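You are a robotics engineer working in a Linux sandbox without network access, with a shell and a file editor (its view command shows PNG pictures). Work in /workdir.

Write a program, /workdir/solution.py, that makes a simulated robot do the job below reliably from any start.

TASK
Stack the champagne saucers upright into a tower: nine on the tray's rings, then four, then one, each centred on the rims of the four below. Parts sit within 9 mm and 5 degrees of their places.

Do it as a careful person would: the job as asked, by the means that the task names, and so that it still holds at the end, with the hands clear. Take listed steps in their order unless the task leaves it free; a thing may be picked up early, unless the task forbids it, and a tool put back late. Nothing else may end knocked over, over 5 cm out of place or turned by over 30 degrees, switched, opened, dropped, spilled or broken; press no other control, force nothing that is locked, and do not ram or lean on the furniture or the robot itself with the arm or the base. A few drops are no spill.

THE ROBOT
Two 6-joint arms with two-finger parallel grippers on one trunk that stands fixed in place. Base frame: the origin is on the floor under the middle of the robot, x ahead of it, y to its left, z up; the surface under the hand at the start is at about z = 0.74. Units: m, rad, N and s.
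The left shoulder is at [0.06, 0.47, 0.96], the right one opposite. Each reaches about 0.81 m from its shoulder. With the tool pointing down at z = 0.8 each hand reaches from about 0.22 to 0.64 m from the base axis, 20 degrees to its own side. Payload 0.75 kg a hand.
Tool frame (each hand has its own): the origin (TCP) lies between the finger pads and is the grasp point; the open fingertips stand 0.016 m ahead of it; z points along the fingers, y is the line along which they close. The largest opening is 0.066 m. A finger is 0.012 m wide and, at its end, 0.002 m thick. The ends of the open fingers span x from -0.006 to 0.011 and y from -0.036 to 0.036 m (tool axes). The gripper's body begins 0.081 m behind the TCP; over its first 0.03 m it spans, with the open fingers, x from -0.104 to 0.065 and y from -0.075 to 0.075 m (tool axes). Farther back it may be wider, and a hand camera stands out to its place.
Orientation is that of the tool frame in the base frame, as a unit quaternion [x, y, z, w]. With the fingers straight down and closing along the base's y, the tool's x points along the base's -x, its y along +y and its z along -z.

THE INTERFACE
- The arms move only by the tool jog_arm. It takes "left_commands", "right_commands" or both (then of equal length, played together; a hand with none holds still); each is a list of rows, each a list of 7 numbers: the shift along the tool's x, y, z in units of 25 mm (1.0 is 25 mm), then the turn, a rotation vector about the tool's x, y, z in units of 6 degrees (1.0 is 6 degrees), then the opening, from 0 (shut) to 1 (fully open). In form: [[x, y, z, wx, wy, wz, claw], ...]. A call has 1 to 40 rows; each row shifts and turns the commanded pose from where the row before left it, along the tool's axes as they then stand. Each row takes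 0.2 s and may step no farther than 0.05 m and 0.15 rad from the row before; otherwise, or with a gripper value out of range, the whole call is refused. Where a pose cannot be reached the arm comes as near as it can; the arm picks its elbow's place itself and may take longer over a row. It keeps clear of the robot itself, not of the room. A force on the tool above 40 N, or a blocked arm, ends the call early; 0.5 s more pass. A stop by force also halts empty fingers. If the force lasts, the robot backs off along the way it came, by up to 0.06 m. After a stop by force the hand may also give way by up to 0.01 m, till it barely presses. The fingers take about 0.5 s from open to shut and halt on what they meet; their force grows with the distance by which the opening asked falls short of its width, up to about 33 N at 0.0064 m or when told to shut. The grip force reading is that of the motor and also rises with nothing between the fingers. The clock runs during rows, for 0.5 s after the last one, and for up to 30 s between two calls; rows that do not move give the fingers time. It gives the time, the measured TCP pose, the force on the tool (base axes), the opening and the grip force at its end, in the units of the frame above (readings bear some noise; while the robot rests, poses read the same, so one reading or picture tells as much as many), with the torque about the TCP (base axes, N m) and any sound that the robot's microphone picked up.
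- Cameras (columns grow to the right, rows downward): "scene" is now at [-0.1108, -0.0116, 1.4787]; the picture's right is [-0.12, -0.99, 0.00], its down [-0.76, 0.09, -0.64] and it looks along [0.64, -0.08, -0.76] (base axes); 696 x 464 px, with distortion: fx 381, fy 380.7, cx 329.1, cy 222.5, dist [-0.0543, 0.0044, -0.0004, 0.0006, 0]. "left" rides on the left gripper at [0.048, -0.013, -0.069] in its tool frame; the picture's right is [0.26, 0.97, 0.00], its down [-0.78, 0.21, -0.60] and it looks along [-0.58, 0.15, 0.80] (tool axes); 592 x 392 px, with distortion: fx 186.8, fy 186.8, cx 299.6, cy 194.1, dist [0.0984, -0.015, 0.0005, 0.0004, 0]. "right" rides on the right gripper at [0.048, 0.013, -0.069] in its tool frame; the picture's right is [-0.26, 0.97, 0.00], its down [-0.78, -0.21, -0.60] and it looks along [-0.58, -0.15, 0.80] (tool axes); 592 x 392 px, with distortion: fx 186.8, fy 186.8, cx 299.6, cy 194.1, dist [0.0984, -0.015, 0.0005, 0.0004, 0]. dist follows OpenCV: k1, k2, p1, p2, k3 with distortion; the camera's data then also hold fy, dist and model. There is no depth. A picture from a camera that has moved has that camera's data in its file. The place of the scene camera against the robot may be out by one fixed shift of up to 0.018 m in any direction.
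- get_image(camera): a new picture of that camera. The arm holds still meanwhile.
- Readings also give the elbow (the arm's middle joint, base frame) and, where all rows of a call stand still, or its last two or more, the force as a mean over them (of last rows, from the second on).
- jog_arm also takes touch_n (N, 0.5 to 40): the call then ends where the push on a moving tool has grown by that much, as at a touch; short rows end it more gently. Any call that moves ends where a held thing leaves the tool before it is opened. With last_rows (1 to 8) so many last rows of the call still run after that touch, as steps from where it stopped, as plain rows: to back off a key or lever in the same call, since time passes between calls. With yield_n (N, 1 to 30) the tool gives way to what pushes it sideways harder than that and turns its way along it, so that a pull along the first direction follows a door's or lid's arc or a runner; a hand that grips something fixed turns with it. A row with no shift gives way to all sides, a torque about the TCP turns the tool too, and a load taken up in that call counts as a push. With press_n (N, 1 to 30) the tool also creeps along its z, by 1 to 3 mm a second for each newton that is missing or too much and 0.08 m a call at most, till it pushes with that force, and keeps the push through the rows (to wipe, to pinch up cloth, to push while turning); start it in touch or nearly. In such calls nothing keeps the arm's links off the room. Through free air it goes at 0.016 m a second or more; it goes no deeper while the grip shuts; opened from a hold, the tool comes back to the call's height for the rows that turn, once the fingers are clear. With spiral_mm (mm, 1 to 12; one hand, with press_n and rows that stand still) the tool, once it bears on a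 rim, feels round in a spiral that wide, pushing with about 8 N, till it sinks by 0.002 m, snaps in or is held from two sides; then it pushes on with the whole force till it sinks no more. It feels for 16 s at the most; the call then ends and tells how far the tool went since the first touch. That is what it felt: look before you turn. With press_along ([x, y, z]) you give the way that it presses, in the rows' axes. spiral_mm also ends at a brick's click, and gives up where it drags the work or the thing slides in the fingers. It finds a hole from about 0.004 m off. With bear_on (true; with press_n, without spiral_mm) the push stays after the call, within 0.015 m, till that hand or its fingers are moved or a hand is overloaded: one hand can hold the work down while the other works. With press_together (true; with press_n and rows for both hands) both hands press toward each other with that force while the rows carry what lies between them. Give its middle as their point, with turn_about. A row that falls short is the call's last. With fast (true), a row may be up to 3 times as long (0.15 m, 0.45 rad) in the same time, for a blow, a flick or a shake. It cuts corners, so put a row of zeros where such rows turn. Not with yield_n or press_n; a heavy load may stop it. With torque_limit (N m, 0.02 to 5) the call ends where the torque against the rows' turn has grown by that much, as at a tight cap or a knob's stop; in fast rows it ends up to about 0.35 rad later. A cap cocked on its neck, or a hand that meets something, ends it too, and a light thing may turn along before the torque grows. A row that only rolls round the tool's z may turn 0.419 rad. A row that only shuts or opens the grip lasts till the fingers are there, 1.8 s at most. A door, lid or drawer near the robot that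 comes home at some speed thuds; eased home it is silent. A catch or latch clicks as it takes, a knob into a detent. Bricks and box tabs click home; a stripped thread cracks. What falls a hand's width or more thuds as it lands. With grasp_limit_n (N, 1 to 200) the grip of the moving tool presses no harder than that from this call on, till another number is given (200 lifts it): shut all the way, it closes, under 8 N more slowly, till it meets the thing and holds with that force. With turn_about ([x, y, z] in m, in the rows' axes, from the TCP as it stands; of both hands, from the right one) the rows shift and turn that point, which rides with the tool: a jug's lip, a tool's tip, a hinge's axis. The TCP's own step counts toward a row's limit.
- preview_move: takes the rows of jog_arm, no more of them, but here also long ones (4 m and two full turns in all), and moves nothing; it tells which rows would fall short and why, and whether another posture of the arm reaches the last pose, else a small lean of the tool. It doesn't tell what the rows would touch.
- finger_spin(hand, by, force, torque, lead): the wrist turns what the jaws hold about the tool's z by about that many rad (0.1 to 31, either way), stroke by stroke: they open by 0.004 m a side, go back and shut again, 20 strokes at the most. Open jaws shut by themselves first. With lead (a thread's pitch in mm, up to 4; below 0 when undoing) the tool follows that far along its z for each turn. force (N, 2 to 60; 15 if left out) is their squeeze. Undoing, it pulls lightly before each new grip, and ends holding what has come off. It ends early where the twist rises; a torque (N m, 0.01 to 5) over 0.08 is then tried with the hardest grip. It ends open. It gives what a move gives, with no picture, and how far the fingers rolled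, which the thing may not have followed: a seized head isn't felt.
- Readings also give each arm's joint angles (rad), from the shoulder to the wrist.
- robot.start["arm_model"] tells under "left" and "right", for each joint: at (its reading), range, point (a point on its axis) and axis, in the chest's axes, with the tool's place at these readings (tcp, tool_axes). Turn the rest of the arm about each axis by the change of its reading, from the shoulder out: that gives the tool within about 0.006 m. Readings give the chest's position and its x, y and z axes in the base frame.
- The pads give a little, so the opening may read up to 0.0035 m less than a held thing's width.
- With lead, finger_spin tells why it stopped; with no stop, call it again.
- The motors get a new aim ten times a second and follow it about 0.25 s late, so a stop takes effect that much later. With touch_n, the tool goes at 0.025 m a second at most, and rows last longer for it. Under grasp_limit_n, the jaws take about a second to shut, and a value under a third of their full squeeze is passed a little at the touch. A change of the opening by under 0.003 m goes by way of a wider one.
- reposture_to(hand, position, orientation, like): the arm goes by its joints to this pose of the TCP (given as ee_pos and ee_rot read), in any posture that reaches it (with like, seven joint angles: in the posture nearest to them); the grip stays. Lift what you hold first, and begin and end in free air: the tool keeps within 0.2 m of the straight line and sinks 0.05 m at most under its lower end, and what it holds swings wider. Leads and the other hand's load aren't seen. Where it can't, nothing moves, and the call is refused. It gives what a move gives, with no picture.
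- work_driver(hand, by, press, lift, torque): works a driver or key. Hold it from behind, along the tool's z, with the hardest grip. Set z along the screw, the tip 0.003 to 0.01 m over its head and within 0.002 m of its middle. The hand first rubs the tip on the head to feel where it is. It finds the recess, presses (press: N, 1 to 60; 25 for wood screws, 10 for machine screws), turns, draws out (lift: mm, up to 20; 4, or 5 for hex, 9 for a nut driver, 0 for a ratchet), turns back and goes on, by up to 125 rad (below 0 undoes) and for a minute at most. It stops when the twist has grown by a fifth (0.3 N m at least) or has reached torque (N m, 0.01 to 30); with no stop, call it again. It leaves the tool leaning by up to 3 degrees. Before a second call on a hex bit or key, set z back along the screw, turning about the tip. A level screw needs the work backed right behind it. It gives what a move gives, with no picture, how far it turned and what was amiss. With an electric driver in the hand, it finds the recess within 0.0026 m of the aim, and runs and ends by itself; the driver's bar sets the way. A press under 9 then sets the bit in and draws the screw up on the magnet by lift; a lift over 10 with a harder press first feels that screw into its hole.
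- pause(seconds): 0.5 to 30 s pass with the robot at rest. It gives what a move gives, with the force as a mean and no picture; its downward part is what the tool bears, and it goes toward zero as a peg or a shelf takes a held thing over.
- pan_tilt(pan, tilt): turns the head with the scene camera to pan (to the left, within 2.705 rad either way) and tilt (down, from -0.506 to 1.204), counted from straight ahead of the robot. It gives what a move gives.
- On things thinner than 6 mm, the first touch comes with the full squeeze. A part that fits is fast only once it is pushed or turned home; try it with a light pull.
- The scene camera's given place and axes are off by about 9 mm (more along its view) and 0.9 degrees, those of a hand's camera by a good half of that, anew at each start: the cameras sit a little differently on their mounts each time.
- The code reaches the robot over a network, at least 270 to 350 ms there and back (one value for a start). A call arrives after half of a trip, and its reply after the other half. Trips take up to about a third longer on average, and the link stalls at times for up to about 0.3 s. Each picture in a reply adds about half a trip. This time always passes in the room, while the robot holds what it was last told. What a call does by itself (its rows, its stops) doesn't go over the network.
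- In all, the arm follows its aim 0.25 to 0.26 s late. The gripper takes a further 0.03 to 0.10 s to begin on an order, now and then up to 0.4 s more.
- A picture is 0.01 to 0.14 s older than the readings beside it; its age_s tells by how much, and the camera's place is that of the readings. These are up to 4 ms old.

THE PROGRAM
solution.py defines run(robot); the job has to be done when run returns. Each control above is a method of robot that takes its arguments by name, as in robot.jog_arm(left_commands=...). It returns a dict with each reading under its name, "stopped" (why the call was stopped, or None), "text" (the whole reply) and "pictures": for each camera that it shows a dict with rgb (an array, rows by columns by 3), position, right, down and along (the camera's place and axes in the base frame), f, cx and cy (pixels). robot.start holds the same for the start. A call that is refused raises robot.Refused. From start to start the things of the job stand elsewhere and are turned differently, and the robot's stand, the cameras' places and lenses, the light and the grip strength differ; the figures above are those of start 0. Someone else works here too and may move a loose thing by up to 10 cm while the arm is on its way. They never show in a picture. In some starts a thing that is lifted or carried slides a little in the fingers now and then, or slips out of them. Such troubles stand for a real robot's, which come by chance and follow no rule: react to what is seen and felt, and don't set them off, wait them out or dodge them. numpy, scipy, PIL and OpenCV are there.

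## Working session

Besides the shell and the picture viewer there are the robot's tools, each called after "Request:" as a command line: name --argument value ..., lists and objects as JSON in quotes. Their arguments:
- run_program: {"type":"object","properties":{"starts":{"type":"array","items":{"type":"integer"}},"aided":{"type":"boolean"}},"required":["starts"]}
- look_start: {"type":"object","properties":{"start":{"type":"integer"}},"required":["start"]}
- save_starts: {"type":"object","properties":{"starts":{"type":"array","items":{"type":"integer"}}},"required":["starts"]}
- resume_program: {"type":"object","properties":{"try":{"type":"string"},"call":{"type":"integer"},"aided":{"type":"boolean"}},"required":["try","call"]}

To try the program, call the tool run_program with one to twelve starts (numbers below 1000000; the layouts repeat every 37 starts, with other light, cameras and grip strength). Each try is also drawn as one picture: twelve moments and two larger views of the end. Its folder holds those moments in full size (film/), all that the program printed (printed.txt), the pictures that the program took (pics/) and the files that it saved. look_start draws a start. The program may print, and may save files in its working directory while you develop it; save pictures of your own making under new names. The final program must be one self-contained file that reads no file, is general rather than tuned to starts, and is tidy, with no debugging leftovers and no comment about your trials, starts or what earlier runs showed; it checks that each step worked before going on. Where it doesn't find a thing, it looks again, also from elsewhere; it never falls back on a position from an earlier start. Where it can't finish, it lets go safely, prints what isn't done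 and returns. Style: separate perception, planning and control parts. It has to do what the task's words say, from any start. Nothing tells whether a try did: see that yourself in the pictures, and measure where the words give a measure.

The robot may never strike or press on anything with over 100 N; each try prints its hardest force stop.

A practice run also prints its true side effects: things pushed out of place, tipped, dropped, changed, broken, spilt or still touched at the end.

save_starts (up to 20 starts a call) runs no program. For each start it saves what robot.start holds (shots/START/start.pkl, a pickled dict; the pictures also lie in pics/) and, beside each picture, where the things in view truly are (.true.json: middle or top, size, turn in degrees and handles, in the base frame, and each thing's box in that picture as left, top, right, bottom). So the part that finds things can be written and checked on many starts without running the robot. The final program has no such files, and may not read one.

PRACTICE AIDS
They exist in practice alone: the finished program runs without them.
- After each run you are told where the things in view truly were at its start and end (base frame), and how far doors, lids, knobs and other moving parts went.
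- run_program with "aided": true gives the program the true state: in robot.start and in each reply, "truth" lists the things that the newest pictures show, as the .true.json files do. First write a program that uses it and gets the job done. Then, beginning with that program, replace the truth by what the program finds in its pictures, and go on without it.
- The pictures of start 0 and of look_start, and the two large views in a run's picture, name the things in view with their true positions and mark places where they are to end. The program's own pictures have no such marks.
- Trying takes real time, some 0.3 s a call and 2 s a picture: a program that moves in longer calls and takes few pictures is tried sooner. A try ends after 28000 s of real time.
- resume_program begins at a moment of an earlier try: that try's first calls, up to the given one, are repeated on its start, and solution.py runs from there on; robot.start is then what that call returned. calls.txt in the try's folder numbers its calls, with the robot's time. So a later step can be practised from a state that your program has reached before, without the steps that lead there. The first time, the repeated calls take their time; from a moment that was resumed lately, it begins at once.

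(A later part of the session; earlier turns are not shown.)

```bash
cd /workdir && wc -l src/*.py && cat src/60_job.py
```

```text
  182 src/10_geometry.py
  163 src/20_tray.py
  217 src/30_glass.py
  313 src/40_planning.py
  123 src/50_control.py
  334 src/60_job.py
 1332 total


class Mover:
    """Takes the hands about the room, one at a time, while the other waits in its parking place."""

    def __init__(self, arms, world):
        self.arms, self.world = arms, world
        self.arm = arms["left"]
        self.hold = None

    def space(self, floor=TRAY_EDGE_Z, but=None):
        return Space(self.arm.model, self.world.rims(but), self.world.wall, floor)

    def way_up(self):
        hold = np.eye(4) if self.hold is None else self.hold
        return ladder(self.space(), self.arm.tool @ inverse(hold), hold)

    def rise(self):
        rungs = self.way_up()
        if rungs:
            self.arm.follow(rungs[:1], 0.012)

    def travel(self, rungs, lowest=0, floor=RIM_LEVEL):
        """Go over to a ladder, above the floor if it can, and down it as far as rung `lowest`. Gives the rung reached."""
        ascent = [self.arm.steering(), *self.way_up()]
        for height, margin in ((floor, 0.022), (floor, 0.008), (TRAY_EDGE_Z, 0.008)):
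            found = route(self.space(height), margin, ascent, rungs, self.hold)
            if found:
                way, rung = found
                self.arm.follow(way + rungs[lowest:rung][::-1])
                return min(lowest, rung)
        raise Surprise("no free way was found")

    def park(self):
        parked = parked_joints(self.arm.model.chain)
        if np.abs(self.arm.q - parked).max() > 0.1:
            self.travel([parked])

    def use(self, side):
        if side != self.arm.side:
            self.park()
            self.arm = self.arms[side]

    def look_down_on(self, target, distances):
        """Views of a point from above: one, or none where the hand cannot get there."""
        q = overhead_viewpoint(self.space(RIM_LEVEL), target, distances)
        if q is None:
            return []
        self.travel([q])
        return [self.arm.look()]

    def approach(self, saucer, hold, height, tolerance, tries=3):
        """Bring the grip's place on a saucer, held or not, to `height` over where it is to be. Gives the height left."""
        q = raised(self.arm.model, saucer, hold, height, 4)
        if q is None:
            raise Surprise("the place is out of reach")
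        point = np.zeros(3) if self.hold is None else carried(inverse(hold), -0.05 * UP)
        miss = self.arm.settle(q, point, tolerance, 0.007 if height < 0.02 else 0.02, tries)
        if length(miss / (np.array(tolerance) + 0.005)) > 1:
            raise Surprise("the hand did not get where it was sent")
        return height - miss[2]


# ======================================================================================
# The job
# ======================================================================================

MOST_SURPRISES = 14


class GiveUp(Exception):
    """The job cannot be finished."""


class Job:
    """Builds the tower a saucer at a time, and looks again whenever a step does not go as planned."""

    def __init__(self, robot):
        self.robot = robot
        self.arms = {side: Arm(robot, side) for side in SIDES}
        self.models = {side: arm.model for side, arm in self.arms.items()}
        self.world = World(Tray(0, 0, 0), 0.0)
        self.mover = Mover(self.arms, self.world)
        self.planner = Planner(self.models, self.world)
        self.calibrated = False
        self.inspected_tiers = 0
        self.unconfirmed = set()

    @property
    def arm(self):
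        return self.mover.arm

    # ---- finding things

    def scene_view(self, pan=None):
        if pan is not None:
            self.robot.pan_tilt(pan=pan, tilt=0.85)
        return View(self.robot.get_image(camera="scene")["pictures"]["scene"])

    def find_tray(self, pan):
        """Find the tray, and learn on its rings how the arms and their cameras are off."""
        mover, floor = self.mover, RIM_LEVEL + 0.025
        tray, _ = match_rings(self.scene_view(pan), (0.45, 0), 0.25, np.radians(np.arange(-45, 45, 3)), (0.97, 1, 1.03))
        self.world.move_tray(tray)
        self.world.wall = min(tray.x + TRAY_HALF, 0.62)
        shots = []
        for side in SIDES:
            mover.use(side)
            for q in calibration_poses(mover.space(floor), tray, 8):
                mover.travel([q], floor=floor)
                marks = register_on_rings(self.arm.look(), tray, [0.03] * 3 + [0.08] * 3)
                if marks is not None:
                    shots.append((side, self.arm.q, marks))
            if sum(shot[0] == side for shot in shots) < 5:
                raise Surprise("the tray's rings were not seen well")
        tray, misses = calibrate(self.models, shots, tray)
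        self.world.move_tray(tray)
        if np.median(misses) > 0.5:
            raise Surprise("the pictures of the rings do not agree")
        self.calibrated = True

    def overview(self, pans):
        """Views from both parked hands and from the head."""
        self.mover.park()
        views = [arm.look() for arm in self.arms.values()]
        for pan in pans:
            views.append(self.scene_view(pan))
            register_on_rings(views[-1], self.world.tray, [0.02] * 6)
        return views

    def closer_views(self):
        """Views of both sides of the table from above."""
        views = []
        for side, y in zip(SIDES, (0.3, -0.3)):
            self.mover.use(side)
            for x in (-0.06, 0.14):
                views += self.mover.look_down_on(np.array([self.world.tray.x + x, y, RIM_LEVEL]), (0.24, 0.3))
        return views

    def survey(self):
        """Find the saucers that are not in the tower yet; while some are unclear, look from more places."""
        world, views = self.world, []
        for look in (lambda: self.overview([None]), lambda: self.closer_views() + self.overview([0.3, -0.3, 0.0])):
            views += look()
            found = [(rim, score * 0.85 ** len(world.failed_grips(rim)))
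                     for rim, score in find_saucers(views, world.tray, world.stacked.values())]
            found = sorted(found, key=lambda item: -item[1])[:len(world.open_slots())]
            world.loose = [rim for rim, score in found if score > 0.75 * CLEAR_RIM]
            clear = [rim for rim, score in found if score > CLEAR_RIM]
            world.wall = max([world.wall] + [rim[0] + RIM_RADIUS + 0.008 for rim in clear])
            if len(clear) == len(world.open_slots()):
                break

    def see_standing(self, rim, reach):
        return see_standing(Edges(self.arm.look()), rim, reach)

    def inspect(self, tier):
        """Measure from above where the saucers of a full tier stand, before anything is set on them."""
        unseen = {slot for slot in SLOTS if slot[0] == tier}
        for side in sorted(SIDES, key=lambda side: side != self.arm.side):
            if unseen:
                self.mover.use(side)
                for view in self.mover.look_down_on(self.world.place_of((tier, 0, 0)), (0.17, 0.21)):
                    edges = Edges(view)
                    for slot in sorted(unseen):
                        seen = see_standing(edges, self.world.stacked[slot], 0.006)
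                        if seen is not None:
                            self.world.stacked[slot] = seen
                            unseen.remove(slot)
        self.unconfirmed |= unseen

    # ---- one saucer

    def pick(self, rim, grip):
        """Pinch a saucer's wall and lift it. It is looked at twice on the way down, as someone may be moving it."""
        mover, arm = self.mover, self.arm
        axes = self.planner.stance(grip, rim, self.world.rims(but=rim)).saucer[:3, :3]
        arm.opening = OPENING
        mover.travel(ladder(mover.space(), pose(rim, axes), grip.hold))
        first = self.see_standing(rim, 0.014)
        if first is None or length(first - rim) > 0.025:
            raise Surprise("the saucer is no longer where it was")
        mover.approach(pose(first, axes), grip.hold, 0.028, [0.004, 0.004, 0.008])
        second = self.see_standing(first, 0.008)
        if second is None or length(second - first) > 0.005:
            raise Surprise("the saucer does not stand still")
        mover.approach(pose((first + second) / 2, axes), grip.hold, 0, [0.0025, 0.0025, 0.0025], tries=2)
        arm.set_opening(0, 3)
        if not arm.holds_something:
            raise Surprise("the fingers missed the saucer")
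        self.world.remove(rim)
        mover.hold = grip.hold

    def check_hold(self):
        """See how the saucer sits in the fingers now, and that the tray is still in its place."""
        if not self.arm.holds_something:
            raise Surprise("the saucer has left the fingers")
        view = self.arm.look()
        self.mover.hold = see_held(Edges(view), self.arm.tool, self.mover.hold)
        if self.calibrated and tray_has_moved(view, self.world.tray):
            self.calibrated = False
            raise Surprise("the tray has been moved")

    def lower_onto(self, place):
        """Carry the held saucer over a place and lower it, upright, till it all but stands there."""
        mover = self.mover
        stance = best_stance(mover.space(), stances(self.arm.model, mover.hold, place))
        if stance is None:
            raise Surprise("the hand has no room at the saucer's place")
        rung = mover.travel(ladder(mover.space(), stance.saucer, mover.hold), 2)
        self.check_hold()
        self.arm.follow(ladder(mover.space(), stance.saucer, mover.hold)[rung::-1], 0.025)
        mover.approach(stance.saucer, mover.hold, 0.025, [0.003, 0.003, 0.008])
        mover.approach(stance.saucer, mover.hold, 0.010, [0.002, 0.002, 0.005])
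        self.check_hold()
        mover.approach(stance.saucer, mover.hold, 0.005, [0.0014, 0.0014, 0.003])
        for _ in range(2):
            if mover.approach(stance.saucer, mover.hold, 0.0005, [0.003, 0.003, 0.003], tries=1) < 0.0035:
                break

    def deliver(self, slot, origin):
        """Lower the held saucer onto its slot or, where that fails or the pinch is too shallow, where it came from.

        Gives the place that it was meant for last."""
        for attempt in range(6):
            place = self.world.place_of(slot)
            try:
                self.mover.rise()
                self.check_hold()
                if attempt > 2 or not self.calibrated or carried(self.mover.hold, 0.016 * UP)[2] > -0.007:
                    place = origin
                self.lower_onto(place)
                return place
            except Surprise as surprise:
                print("While carrying:", surprise)
                if not self.arm.holds_something:
                    return place
        raise GiveUp("the saucer in the hand could not be set down")

    def let_go(self):
        self.arm.set_opening(OPENING)
        self.mover.hold = None
        self.mover.rise()

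    def confirm(self, place, grip):
        """See that a saucer stands at or near a place, and note where."""
        near = length(self.arm.tool[:3, 3] - place) < 0.08
        seen = self.see_standing(place, 0.01) if near else None
        for lowest in (0, 1):
            stance = self.planner.stance(grip, place, self.world.rims()) if seen is None else None
            if stance is not None:
                self.mover.travel(ladder(self.mover.space(), stance.saucer, grip.hold), lowest)
                seen = self.see_standing(place, 0.025)
        if seen is None:
            raise Surprise("the saucer does not stand where it was to")
        self.world.add(seen)

    def move(self, rim, grip, slot):
        self.mover.use(grip.side)
        try:
            self.pick(rim, grip)
        except Surprise:
            self.world.mishaps.append((rim, grip))
            raise
        place = self.deliver(slot, rim)
        self.let_go()
        self.confirm(place, grip)
        if place is rim:
            raise Surprise("the saucer had to be put back")

    # ---- the tower

    def advance(self):
        """Do the next thing that the tower needs. Gives False when nothing is left."""
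        move = self.planner.correction()
        if move is None and self.world.full_tiers() > self.inspected_tiers:
            self.inspect(self.inspected_tiers)
            self.inspected_tiers += 1
        elif move is None and not self.world.open_slots():
            return False
        else:
            move = move or self.planner.next_move(self.arm.side)
            if move is None:
                raise Surprise("no saucer is known that can be brought to the tower")
            self.move(*move)
        return True

    def build(self):
        for surprises in range(MOST_SURPRISES):
            try:
                if surprises:
                    self.let_go()
                    self.mover.park()
                if not self.calibrated:
                    self.find_tray((None, 0.0, 0.25, -0.25)[surprises % 4])
                self.survey()
                while self.advance():
                    pass
                return
            except Surprise as surprise:
                print("Looking again:", surprise)
        raise GiveUp("too many steps went wrong")

    def finish(self):
        """Take the hand away, but never drop what it holds, and tell what is not done."""
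        try:
            if self.mover.hold is None and self.arm.opening == 0:
                self.let_go()
            self.mover.park()
        except (Surprise, self.robot.Refused) as trouble:
            print("The arm could not be parked:", trouble)
        world = self.world
        faults = {"still empty": world.open_slots(),
                  "off their places": [slot for slot in world.stacked if world.offset(slot) > 0.008],
                  "not seen in the last check": sorted(self.unconfirmed)}
        for fault, slots in faults.items():
            if slots:
                print(f"Not done; slots (tier, row, column) {fault}:", *slots)
        if not any(faults.values()):
            print("The tower stands; the farthest saucer is seen %.0f mm off its place."
                  % (1000 * max(map(world.offset, SLOTS))))


def run(robot):
    try:
        job = Job(robot)
    except (Surprise, robot.Refused) as trouble:
        print("Nothing is done: the arms could not be brought to their parking places:", trouble)
        return
    try:
        job.build()
    except (GiveUp, robot.Refused) as trouble:
        print("Giving up:", trouble)
    job.finish()
```

```bash
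cd /workdir && cat src/40_planning.py
```

```text
# ======================================================================================
# Planning: grips, free space, routes, and which saucer goes where
# ======================================================================================

CAMERA_ON_TOOL = np.array([0.048, 0.0, -0.069])
CLEAR_SIGHT = np.array([-0.2, 0.0, 1.0])
OPENING = 0.022
HOVER = 0.045
TIERS = 3
SLOTS = [(tier, i, j) for tier in range(TIERS)
         for i, j in product((np.arange(TIERS - tier) - (TIERS - tier - 1) / 2).tolist(), repeat=2)]
SLOT_PITCH = RING_PITCH + 0.001
WELL_PLACED = 0.0045
IMPOSSIBLE = 100.0


class Surprise(Exception):
    """A step did not go as planned."""


def box_points(*spans):
    """Points over the surface of a box."""
    ticks = [np.linspace(low, high, int(np.ceil((high - low) / 0.022)) + 1) for low, high in spans]
    points = np.stack(np.meshgrid(*ticks), -1).reshape(-1, 3)
    return points[(points[:, :, None] == np.array(spans)).any((1, 2))]


FINGER_POINTS = np.vstack([(np.linspace(FINGER[:-4], FINGER[4:], 5).reshape(-1, 3) + [0, OPENING / 2, 0]) * [1, sign, 1]
                           for sign in (-1, 1)])
BODY_POINTS = np.vstack([box_points((-0.035, 0.03), (-0.075, 0.075), (-0.10, -0.072)),
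                         box_points((0.03, 0.065), (-0.04, 0.04), (-0.11, -0.068)),
                         box_points((-0.12, -0.035), (-0.035, 0.035), (-0.14, -0.09))])


@dataclass(frozen=True)
class Grip:
    """A pinch on the bowl's wall. `sign` tells which finger is inside, `lean` how far the hand lies back."""
    side: str
    sign: int
    lean: float

    WALL_SLOPE = np.radians(11)
    WALL_RADIUS = 0.0395

    @property
    def hold(self):
        """The tool's pose in the saucer's frame."""
        wall = rot_y(self.WALL_SLOPE) @ rot_z(self.sign * np.pi / 2) @ np.diag([1.0, -1, -1])
        tips = self.WALL_RADIUS * np.eye(3)[0] + wall @ [-0.013 * np.sin(self.lean), 0, 0.019 * np.cos(self.lean)]
        axes = wall @ rot_y(-self.lean)
        return pose(tips - 0.016 * axes[:, 2], axes)

    @property
    def cost(self):
        """The hand's camera sees rim and foot best at a small lean, with the bowl on the side it looks toward."""
        return (((np.degrees(self.lean) - 22) / 14) ** 2 * 0.5
                + 0.4 * (self.sign == (1 if self.side == "left" else -1)))


GRIPS = [Grip(side, sign, np.radians(lean)) for side in SIDES for sign in (1, -1) for lean in (10, 20, 30, 38, 45, 52)]


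@dataclass
class World:
    """What stands where; a saucer's place is the middle of its rim. Nothing is known to be free beyond `wall`."""
    tray: Tray
    wall: float
    loose: list = field(default_factory=list)
    stacked: dict = field(default_factory=dict)
    mishaps: list = field(default_factory=list)

    def place_of(self, slot):
        tier, i, j = slot
        return carried(self.tray.frame, np.array([i * SLOT_PITCH, j * SLOT_PITCH, (tier + 1) * GLASS_HEIGHT]))

    def open_slots(self):
        return [slot for slot in SLOTS if slot not in self.stacked]

    def full_tiers(self):
        return min((slot[0] for slot in self.open_slots()), default=TIERS)

    def offset(self, slot):
        return length(self.stacked[slot] - self.place_of(slot))

    def rims(self, but=None):
        return [rim for rim in self.loose + list(self.stacked.values()) if rim is not but]

    def add(self, rim):
        slot = next((slot for slot in self.open_slots() if length(self.place_of(slot) - rim) < RIM_RADIUS), None)
        if slot is None:
            self.loose.append(rim)
        else:
            self.stacked[slot] = rim

    def remove(self, rim):
        self.loose = [other for other in self.loose if other is not rim]
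        self.stacked = {slot: other for slot, other in self.stacked.items() if other is not rim}

    def move_tray(self, tray):
        motion, self.tray = tray.frame @ inverse(self.tray.frame), tray
        self.stacked = {slot: carried(motion, rim) for slot, rim in self.stacked.items()}

    def failed_grips(self, rim):
        return [grip for place, grip in self.mishaps if length(place - rim) < 0.02]


def parked_joints(chain):
    return chain.backward(pose([0.28, 0.42 * np.sign(chain.shoulder[1]), 1.15], np.diag([-1.0, 1, -1])))


class Space:
    """The room that one arm has among the saucers, while the other is parked."""

    def __init__(self, model, rims, wall, floor=TRAY_EDGE_Z):
        self.model, self.wall, self.floor = model, wall, floor
        x, y, _ = model.chain.shoulder
        self.posts = np.array([(*rim[:2], 0.041, rim[2] - GLASS_HEIGHT, rim[2]) for rim in rims]
                              + [(x, y, 0.08, 0.8, 1.02), (0.30, -0.42 * np.sign(y), 0.11, 1.11, 1.5)])

    def distance(self, points):
        x, y, z = points.T
        out = np.hypot(x[:, None] - self.posts[:, 0], y[:, None] - self.posts[:, 1]) - self.posts[:, 2]
        over = np.maximum(z[:, None] - self.posts[:, 4], self.posts[:, 3] - z[:, None])
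        posts = np.where((out > 0) & (over > 0), np.hypot(out, over), np.maximum(out, over)).min(1)
        platform = np.maximum(x - 0.19, z - 0.835)
        return np.minimum.reduce([posts, platform, z - self.floor, self.wall + 0.022 - x])

    def clearance(self, q, hold=None):
        """The least distance of the hand, the forearm and a held saucer from anything."""
        tool = self.model.tool(q)
        points = [carried(tool, FINGER_POINTS), carried(tool, BODY_POINTS)]
        if hold is not None:
            points.append(carried(tool @ inverse(hold), SAUCER_POINTS))
        wrist = tool[:3, 3] - Chain.HAND * tool[:3, 2]
        links = np.vstack([np.linspace(wrist, wrist + 0.08 * tool[:3, 2], 3),
                           np.linspace(wrist, self.model.chain.elbow(q), 8)])
        return min(self.distance(np.vstack(points)).min(), self.distance(links).min() - 0.04)

    def wall_gap(self, q):
        return self.wall - carried(self.model.tool(q), BODY_POINTS)[:, 0].max()

    def is_free(self, start, end, hold, margin):
        """Whether the straight way in the joints keeps the margin, or as much of it as its ends have."""
        steps = int(np.abs((end - start) * [1, 1, 1, 0.5, 0.5, 0.3]).sum() / 0.035) + 2
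        first, last = (min(margin, self.clearance(q, hold) - 0.003) for q in (start, end))
        for share in np.random.default_rng(0).permutation(np.linspace(0, 1, steps + 1)[1:-1]):
            needed = min(margin, first + 0.003 * share * steps, last + 0.003 * (1 - share) * steps)
            if self.clearance(start + share * (end - start), hold) < needed:
                return False
        return True


@dataclass
class Stance:
    """A way to have a saucer at some place: its pose there and the arm's joint angles."""
    cost: float
    saucer: np.ndarray
    q: np.ndarray


def stances(model, hold, rim):
    """All sound ways to hold an upright saucer at a place, the most comfortable first."""
    found = []
    if length(rim - model.chain.shoulder) < 0.85:
        for yaw in np.radians(np.arange(0, 360, 7.5)):
            saucer = pose(rim, rot_z(yaw))
            q = model.joints_for(saucer @ hold)
            if q is not None and model.joints_for(shifted(saucer, HOVER * UP) @ hold) is not None:
                strain = (0.5 * q[3] ** 2 + 0.05 * q[5] ** 2 + 12 * max(0.95 - q[2], 0) ** 2
                          + 6 * max(0.7 - q[4], 0) ** 2 + 6 * max(q[2] - 2.3, 0) ** 2)
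                found.append(Stance(strain, saucer, q))
    return sorted(found, key=lambda stance: stance.cost)


def best_stance(space, options):
    """The stance that is best for both comfort and room, or None."""
    best = None
    for stance in options:
        if best is not None and stance.cost >= best.cost:
            break
        room, gap = space.clearance(stance.q), space.wall_gap(stance.q)
        cost = stance.cost + (max(0.016 - room, 0) / 0.007) ** 2 + (max(0.05 - gap, 0) / 0.035) ** 2
        if room > 0.002 and gap > 0 and (best is None or cost < best.cost):
            best = Stance(cost, stance.saucer, stance.q)
    return best


def raised(model, saucer, hold, height, most_tip):
    """Joint angles with the saucer's foot `height` over its place, or None.

    Where the arm is too short, the saucer tips toward the shoulder by up to `most_tip` degrees."""
    foot = saucer[:3, 3] - GLASS_HEIGHT * UP
    axis = unit(np.cross(UP, model.chain.shoulder - foot))
    tools = (pose(foot + height * UP, rotation(axis * angle)) @ pose(-foot) @ saucer @ hold
             for angle in np.radians(np.arange(0, most_tip + 1, 1.5)))
    return next((q for q in map(model.joints_for, tools) if q is not None), None)


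def ladder(space, saucer, hold):
    """Joint angles that lead straight up from the hover over a place, as far as there is reach and room."""
    rungs = (raised(space.model, saucer, hold, HOVER + 0.04 * k, 40 if k else 12) for k in range(9))
    return list(takewhile(lambda q: q is not None and space.clearance(q) > 0, rungs))


def route(space, margin, ascent, descent, hold):
    """The way up one ladder and across to a rung of the other, as low as is free, with that rung's number, or None."""
    up, down = ([k for k, q in enumerate(rungs) if space.clearance(q, hold) >= margin or len(rungs) == 1]
                for rungs in (ascent, descent))
    for across in ([], [parked_joints(space.model.chain)]):
        for i, j in sorted(product(up, down), key=sum):
            way = [ascent[i], *across, descent[j]]
            if all(space.is_free(a, b, hold, margin) for a, b in zip(way, way[1:])):
                return ascent[:i] + way, j
    return None


class Planner:
    """Chooses the next saucer, its grip and its slot so that all the others can still follow."""

    def __init__(self, models, world):
        self.models, self.world = models, world
        self.known = {}
        self.corrections = []

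    def stance(self, grip, rim, others):
        key = (grip, *np.round(rim, 4))
            self.known[key] = stances(self.models[grip.side], grip.hold, rim)
        return best_stance(Space(self.models[grip.side], others, self.world.wall), self.known[key])

    def costs(self, rim, others):
        """For each grip, the cost of holding a saucer at this place."""
        others, failed = [other for other in others if other is not rim], self.world.failed_grips(rim)
        found = {grip: self.stance(grip, rim, others) for grip in GRIPS}
        return np.array([IMPOSSIBLE if stance is None else stance.cost + grip.cost / 2 + 4 * failed.count(grip)
                         for grip, stance in found.items()])

    def table(self, slots):
        """Costs by saucer, slot and grip, each among the saucers that will be in the tower by then."""
        world, lowest = self.world, slots[0][0]
        places = {slot: world.stacked.get(slot, world.place_of(slot)) for slot in SLOTS}
        picks, table = {}, []
        for tier in {slot[0] for slot in slots}:
            tower = [places[s] for s in SLOTS if s in world.stacked or tier > lowest and s[0] <= min(tier, 1)]
            picks[tier] = np.array([self.costs(rim, world.loose + tower) for rim in world.loose])
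        for slot in slots:
            around = [places[s] for s in SLOTS if s[0] < slot[0] or s in world.stacked
                      or s[0] == slot[0] and s[1] >= slot[1]]
            costs = (picks[slot[0]] + self.costs(places[slot], world.loose + around)) * (2 if slot[0] else 1)
            table.append(np.where(costs < IMPOSSIBLE, costs, IMPOSSIBLE * (2 if slot[0] == lowest else 1)))
        return np.stack(table, 1)

    def next_move(self, side):
        """The saucer, grip and slot of the next move, or None. `side` is the arm that is out now."""
        slots, moves = self.world.open_slots()[:len(self.world.loose)], []
        if not slots:
            return None
        table = self.table(slots)
        for i, j in zip(*linear_sum_assignment(table.min(2))):
            grip = GRIPS[table[i, j].argmin()]
            if table[i, j].min() < IMPOSSIBLE and slots[j][0] == slots[0][0]:
                urgency = slots[j][1] + 10 * max(grip.lean - 0.55, 0) + 0.3 * (grip.side == side)
                moves.append((urgency, self.world.loose[i], grip, slots[j]))
        return max(moves, key=lambda move: move[0])[1:] if moves else None

    def correction(self):
        """A move that sets right a saucer of the uppermost tier that stands off its place, or None."""
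        world = self.world
        for slot, rim in world.stacked.items():
            if slot[0] == max(world.stacked)[0] and world.offset(slot) > WELL_PLACED and self.corrections.count(slot) < 2:
                self.corrections.append(slot)
                costs = self.costs(rim, world.rims()) + self.costs(world.place_of(slot), world.rims(but=rim))
                if costs.min() < IMPOSSIBLE:
                    return rim, GRIPS[costs.argmin()], slot
        return None


def viewpoints(space, target, distances):
    """Joint angles in free air from which the hand's camera looks at a point."""
    found = []
    for yaw, lean, roll, distance in product(np.radians(np.arange(0, 360, 30)), np.radians([-40, -20, 0, 20]),
                                             np.radians([-25, 0, 25]), distances):
        axes = rot_z(yaw) @ np.diag([-1.0, 1, -1]) @ rot_y(lean) @ rot_x(roll)
        q = space.model.joints_for(pose(target - axes @ (CAMERA_ON_TOOL + distance * unit(CLEAR_SIGHT)), axes))
        if q is not None and q[4] > 0.5 and abs(q[3]) < 1 and space.clearance(q) > 0.03:
            found.append(q)
    return found


def overhead_viewpoint(space, target, distances):
    """The viewpoint from which the camera looks most steeply down on a point, or None."""
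    return max(viewpoints(space, target, distances), default=None,
               key=lambda q: unit(carried(space.model.tool(q), CAMERA_ON_TOOL) - target)[2])


def calibration_poses(space, tray, count):
    """The viewpoints on the rings that together tell most about the arm's errors."""
    model, rings = space.model, carried(tray.frame, RING_CENTRES[::2])

    def information(q):
        given = model.chain.forward(q) @ pose(CAMERA_ON_TOOL)
        slopes = jacobian(lambda e: carried(inverse(model.camera(q, given, e)), rings).ravel(), np.zeros(12))[1]
        return slopes.T @ slopes / 0.001 ** 2

    options = [(q, information(q)) for q in viewpoints(space, tray.frame[:3, 3], (0.24, 0.33))]
    known, chosen = np.diag(ArmModel.SPREAD ** -2.0), []
    while options and len(chosen) < count:
        q, gain = options.pop(int(np.argmax([np.linalg.slogdet(known + gain)[1] for _, gain in options])))
        known = known + gain
        chosen.append(q)
    return sorted(chosen, key=lambda q: q[5])
```

```bash
cd /workdir && cat src/10_geometry.py src/20_tray.py
```

```text
"""Stack fourteen champagne saucers into a tower of nine, four and one on the tray's rings."""
from dataclasses import dataclass, field
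from itertools import product, takewhile

import cv2
import numpy as np
from scipy.ndimage import gaussian_filter1d, map_coordinates
from scipy.optimize import linear_sum_assignment
from scipy.spatial.transform import Rotation

# ======================================================================================
# Geometry: rigid motions, the arm's kinematics, the camera, the sizes of the things
# ======================================================================================

SIDES = ("left", "right")
UP = np.array([0.0, 0.0, 1.0])

TABLE_Z = 0.74
MAT_Z = 0.745
TRAY_EDGE_Z = 0.754
RING_PITCH = 0.0854
RING_RADIUS = 0.034
TRAY_HALF = 0.145

GLASS_HEIGHT = 0.100
RIM_RADIUS = 0.040
FOOT_RADIUS = 0.031
RIM_LEVEL = TABLE_Z + GLASS_HEIGHT


def rot_x(angle):
    c, s = np.cos(angle), np.sin(angle)
    return np.array([[1, 0, 0], [0, c, -s], [0, s, c]])


def rot_y(angle):
    c, s = np.cos(angle), np.sin(angle)
    return np.array([[c, 0, s], [0, 1, 0], [-s, 0, c]])


def rot_z(angle):
    c, s = np.cos(angle), np.sin(angle)
    return np.array([[c, -s, 0], [s, c, 0], [0, 0, 1]])


def rotation(vector):
    return cv2.Rodrigues(np.asarray(vector, float))[0]


def rotation_vector(matrix):
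    return Rotation.from_matrix(matrix).as_rotvec()


def pose(position=(0, 0, 0), axes=np.eye(3)):
    result = np.eye(4)
    result[:3, :3], result[:3, 3] = axes, position
    return result


def small_pose(six):
    return pose(six[:3], rotation(six[3:]))


def inverse(frame):
    return pose(-frame[:3, :3].T @ frame[:3, 3], frame[:3, :3].T)


def carried(frame, points):
    return points @ frame[:3, :3].T + frame[:3, 3]


def shifted(frame, shift):
    return pose(frame[:3, 3] + shift, frame[:3, :3])


def length(vectors):
    return np.linalg.norm(vectors, axis=-1)


def unit(vectors):
    return vectors / length(vectors)[..., None]


def circle(count):
    """Unit vectors spread evenly round the z axis."""
    angle = np.arange(count) * 2 * np.pi / count
    return np.stack([np.cos(angle), np.sin(angle), np.zeros(count)], -1)


def jacobian(function, at, step=1e-6):
    """The function's value and its derivatives, the latter along a new last axis."""
    value = function(at)
    return value, np.stack([(function(at + step * e) - value) / step for e in np.eye(len(at))], -1)


class Chain:
    """One arm's kinematics. Joints: waist, shoulder, elbow, forearm roll, wrist pitch, spin."""

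    UPPER_ARM = np.array([0.05955, 0.0, 0.3])
    FOREARM = 0.3
    HAND = 0.1997
    TOOL_AXES = np.array([[0.0, 0, 1], [0, 1, 0], [-1, 0, 0]])
    REAL_JOINTS = [0, 1, 3, 4, 5, 6]

    def __init__(self, side, start):
        model = start["arm_model"][side]
        self.shoulder = np.add(start["chest position"], model["point"][1])
        self.signs = np.array([-1, 1, 1, -1, 1, -1.0]) if side == "left" else np.ones(6)
        self.low, self.high = np.sort(np.array(model["range"])[self.REAL_JOINTS] * self.signs[:, None]).T

    def from_reading(self, angles):
        return np.array(angles)[self.REAL_JOINTS] * self.signs

    def elbow(self, q):
        return self.shoulder + rot_z(q[0]) @ rot_y(q[1]) @ self.UPPER_ARM

    def forward(self, q):
        forearm = rot_z(q[0]) @ rot_y(q[1] + q[2] - np.pi / 2)
        hand = forearm @ rot_x(q[3]) @ rot_y(q[4]) @ rot_x(q[5])
        return pose(self.elbow(q) + forearm[:, 0] * self.FOREARM + hand[:, 0] * self.HAND, hand @ self.TOOL_AXES)

    def backward(self, tool):
        """The joint angles for a tool pose with the elbow up, or None beyond reach. Limits are not checked."""
        wrist = tool[:3, 3] - tool[:3, 2] * self.HAND - self.shoulder
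        upper, crook = length(self.UPPER_ARM), np.arctan2(self.UPPER_ARM[0], self.UPPER_ARM[2])
        cosine = (wrist @ wrist - upper ** 2 - self.FOREARM ** 2) / (2 * upper * self.FOREARM)
        if abs(cosine) > 1:
            return None
        bend = np.arccos(cosine)
        waist = np.arctan2(wrist[1], wrist[0])
        shoulder = (np.arctan2(length(wrist[:2]), wrist[2]) - crook
                    - np.arctan2(self.FOREARM * np.sin(bend), upper + self.FOREARM * cosine))
        hand = (rot_z(waist) @ rot_y(shoulder + bend + crook - np.pi / 2)).T @ tool[:3, :3] @ self.TOOL_AXES.T
        return np.array([waist, shoulder, bend + crook, np.arctan2(hand[1, 0], -hand[2, 0]),
                         np.arccos(np.clip(hand[0, 0], -1, 1)), np.arctan2(hand[0, 1], hand[0, 2])])


class View:
    """A picture with its lens and the camera's pose (x right, y down, z along)."""

    def __init__(self, picture):
        self.rgb = np.asarray(picture["rgb"], np.float32)
        self.focal = np.array([picture["f"], picture.get("fy", picture["f"])])
        self.centre = np.array([picture["cx"], picture["cy"]])
        self.distortion = np.asarray(picture.get("dist", np.zeros(5)), float)
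        axes = np.array([picture["right"], picture["down"], picture["along"]]).T
        self.given = pose(picture["position"], Rotation.from_matrix(axes).as_matrix())
        self.pose = self.given
        self.hidden = np.zeros(self.rgb.shape[:2], bool)

    def project(self, points, camera=None):
        """Pixels of points; those far outside the field of view land well off the picture."""
        local = carried(inverse(self.pose if camera is None else camera), points)
        depth = np.maximum(local[..., 2], 1e-4)
        x, y = local[..., 0] / depth, local[..., 1] / depth
        r2 = np.minimum(x * x + y * y, 4.0)
        k1, k2, p1, p2, k3 = self.distortion
        k = 1 + r2 * (k1 + r2 * (k2 + r2 * k3))
        bent = np.stack([x * k + 2 * p1 * x * y + p2 * (r2 + 2 * x * x),
                         y * k + 2 * p2 * x * y + p1 * (r2 + 2 * y * y)], -1)
        return np.where(((r2 < 4) & (local[..., 2] > 1e-3))[..., None], bent * self.focal + self.centre, -999.0)

    def normals(self, points, tangents):
        """Pixels of points on a curve, and the curve's unit normals in the picture."""
        pixels = self.project(points)
        along = self.project(points + 1e-4 * tangents) - pixels + 1e-9
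        return pixels, unit(along[..., ::-1] * [1, -1])


def sample(image, pixels, outside=np.nan):
    return map_coordinates(image, [pixels[..., 1], pixels[..., 0]], order=1, cval=outside)


@dataclass
class Tray:
    x: float
    y: float
    yaw: float

    @property
    def frame(self):
        return pose([self.x, self.y, MAT_Z], rot_z(self.yaw))


# ======================================================================================
# Perception: the tray's rings, and the calibration of arms and cameras on them
# ======================================================================================

RING_CENTRES = RING_PITCH * np.array([(i, j, 0.0) for i in (-1, 0, 1) for j in (-1, 0, 1)])
RING_POINTS = (RING_CENTRES[:, None] + RING_RADIUS * circle(30)).reshape(-1, 3)
RING_TANGENTS = np.tile(np.cross(UP, circle(30)), (9, 1))


def level_grid(centre, half, step, z):
    """Points of a level square; the first index runs along x."""
    offsets = np.arange(-half, half + step / 2, step)
    return np.stack(np.broadcast_arrays(centre[0] + offsets[:, None], centre[1] + offsets, z), -1)


def goldness(view):
    rgb = cv2.GaussianBlur(view.rgb, (0, 0), 0.7)
    return (rgb[..., 0] + rgb[..., 1]) / 2 - rgb[..., 2]


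def match_rings(view, centre, reach, yaws, scales):
    """Search the ring pattern in a top view of the mat's plane. Gives the tray and the scale it appears at."""
    step, half = 0.002, 0.18
    grid = level_grid(centre, reach + half, step, MAT_Z)
    top = sample(goldness(view), view.project(grid), 0.0)
    lines = np.clip(top - cv2.morphologyEx(top, cv2.MORPH_OPEN, np.ones((5, 5))), 0, 30)
    lines = cv2.GaussianBlur(lines, (0, 0), 1.5)
    middle = int(round(half / step))
    best = (-np.inf,)
    for yaw in yaws:
        for scale in scales:
            pattern = np.zeros((2 * middle + 1,) * 2, np.float32)
            for column, row in (scale * RING_CENTRES @ rot_z(yaw).T)[:, 1::-1] / step + middle:
                cv2.circle(pattern, (round(column * 16), round(row * 16)),
                           round(scale * RING_RADIUS / step * 16), 1.0, shift=4)
            scores = cv2.matchTemplate(lines, pattern - pattern.mean(), cv2.TM_CCORR) / pattern.sum()
            i, j = np.unravel_index(scores.argmax(), scores.shape)
            best = max(best, (scores[i, j], *grid[i + middle, j + middle, :2], yaw, scale))
    return Tray(*best[1:4]), best[4]


@dataclass
class RingMarks:
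    """Where points of the rings (tray frame) were found in a view, each measured along a normal."""
    view: View
    points: np.ndarray
    pixels: np.ndarray
    normals: np.ndarray

    def misses(self, camera, tray_frame):
        seen = self.view.project(carried(tray_frame, self.points), camera)
        return ((seen - self.pixels) * self.normals).sum(-1)


def mark_rings(view, tray_frame, reach):
    """Find the gold lines within `reach` pixels of where they are expected."""
    pixels, normals = view.normals(carried(tray_frame, RING_POINTS), RING_TANGENTS @ tray_frame[:3, :3].T)
    flank = 16
    offsets = np.arange(-4 * reach - flank, 4 * reach + flank + 1) / 4
    profiles = sample(goldness(view), pixels[:, None] + normals[:, None] * offsets[:, None])
    inside = np.isfinite(profiles).all(1)
    profiles = np.nan_to_num(profiles)
    before, on, after = profiles[:, :-2 * flank], profiles[:, flank:-flank], profiles[:, 2 * flank:]
    peak = gaussian_filter1d(on - (before + after) / 2, 3, axis=1).argmax(1)
    contrast = (on - np.maximum(before, after))[np.arange(len(peak)), peak]
    found = inside & (contrast > 8) & (peak > 0) & (peak < on.shape[1] - 1)
    pixels = pixels + normals * offsets[flank + peak, None]
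    return RingMarks(view, RING_POINTS[found], pixels[found], normals[found])


def robust_fit(misses, start, mean, spread, scale, rounds=4):
    """Gauss-Newton with Cauchy weights on pixel misses and a Gaussian prior."""
    values, prior = np.array(start, float), np.diag(np.asarray(spread) ** -2.0)
    for _ in range(rounds):
        miss, slopes = jacobian(misses, values)
        step = np.zeros(len(values))
        for _ in range(3):
            weighted = slopes.T / (scale ** 2 + (miss + slopes @ step) ** 2)
            step = -np.linalg.solve(weighted @ slopes + prior, weighted @ miss + prior @ (values - mean))
        values += step
    return values


def register_on_rings(view, tray, spread):
    """Correct a view's camera pose so that it shows the rings where the tray is. Gives the marks, or None."""
    seen, scale = match_rings(view, (tray.x, tray.y), 0.06, tray.yaw + np.radians(np.arange(-8, 9, 2)),
                              (0.94, 0.97, 1.0, 1.03, 1.06))
    pixels = view.project(carried(seen.frame, scale * RING_POINTS))
    inside = pixels[:, 0] > -999
    points, first, zero = carried(tray.frame, RING_POINTS[inside]), view.pose, np.zeros(6)
    change = robust_fit(lambda c: (view.project(points, first @ small_pose(c)) - pixels[inside]).ravel(),
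                        zero, zero, spread, 20.0)
    for reach in (7, 5, 3, 2):
        view.pose = first @ small_pose(change)
        marks = mark_rings(view, tray.frame, reach)
        change = robust_fit(lambda c: marks.misses(first @ small_pose(c), tray.frame), change, zero, spread,
                            reach / 4, rounds=2)
    view.pose = first @ small_pose(change)
    return marks if (np.abs(marks.misses(view.pose, tray.frame)) < 0.8).sum() > 100 else None


def tray_has_moved(view, tray):
    """Whether a calibrated view clearly shows the rings elsewhere than they were."""
    def agreement(place):
        return (np.abs(mark_rings(view, place.frame, 3).misses(view.pose, place.frame)) < 1.5).sum()

    if agreement(tray) > 60:
        return False
    found, _ = match_rings(view, (tray.x, tray.y), 0.11, tray.yaw + np.radians(np.arange(-24, 25, 3)), (1.0,))
    for reach in (5, 3):
        marks, values = mark_rings(view, found.frame, reach), np.array([found.x, found.y, found.yaw])
        found = Tray(*robust_fit(lambda v: marks.misses(view.pose, Tray(*v).frame), values, values,
                                 [0.01, 0.01, 0.05], reach / 4))
    far = length(carried(found.frame, RING_CENTRES) - carried(tray.frame, RING_CENTRES)).max() > 0.008
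    return far and agreement(found) > 2 * agreement(tray) + 30


class ArmModel:
    """An arm as it truly is: its joints' zero errors and its camera's error on the mount."""

    SPREAD = np.array([0.02, 0.01, 0.01, 0.05, 0.04, 0.05] + [0.007] * 3 + [0.008] * 3)

    def __init__(self, chain):
        self.chain = chain
        self.errors = np.zeros(12)

    def tool(self, q):
        return self.chain.forward(q + self.errors[:6])

    def camera(self, q, given, errors=None):
        errors = self.errors if errors is None else errors
        on_tool = inverse(self.chain.forward(q)) @ given
        return self.chain.forward(q + errors[:6]) @ small_pose(errors[6:]) @ on_tool

    def joints_for(self, tool):
        """Motor angles that bring the true tool to this pose in a sound posture, or None."""
        q = self.chain.backward(tool)
        if q is None:
            return None
        q = q - self.errors[:6]
        sound = (np.all(q > self.chain.low + 0.06) and np.all(q < self.chain.high - 0.06)
                 and q[2] > 0.42 and q[4] > 0.3 and abs(q[3]) < 1.5)
        return q if sound else None


def calibrate(models, shots, tray):
    """Fit both arms' errors and the tray's place to shots of (side, joint angles, ring marks)."""
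    part = {"left": slice(0, 12), "right": slice(12, 24)}

    def shot_misses(values):
        frame = Tray(*values[24:]).frame
        return [marks.misses(models[side].camera(q, marks.view.given, values[part[side]]), frame)
                for side, q, marks in shots]

    values = mean = np.r_[np.zeros(24), tray.x, tray.y, tray.yaw]
    spread = np.r_[ArmModel.SPREAD, ArmModel.SPREAD, 0.03, 0.03, 0.05]
    for scale in (30.0, 4.0, 1.0):
        values = robust_fit(lambda v: np.concatenate(shot_misses(v)), values, mean, spread, scale, rounds=3)
    for side in SIDES:
        models[side].errors = values[part[side]]
    return Tray(*values[24:]), [np.median(np.abs(miss)) for miss in shot_misses(values)]
```

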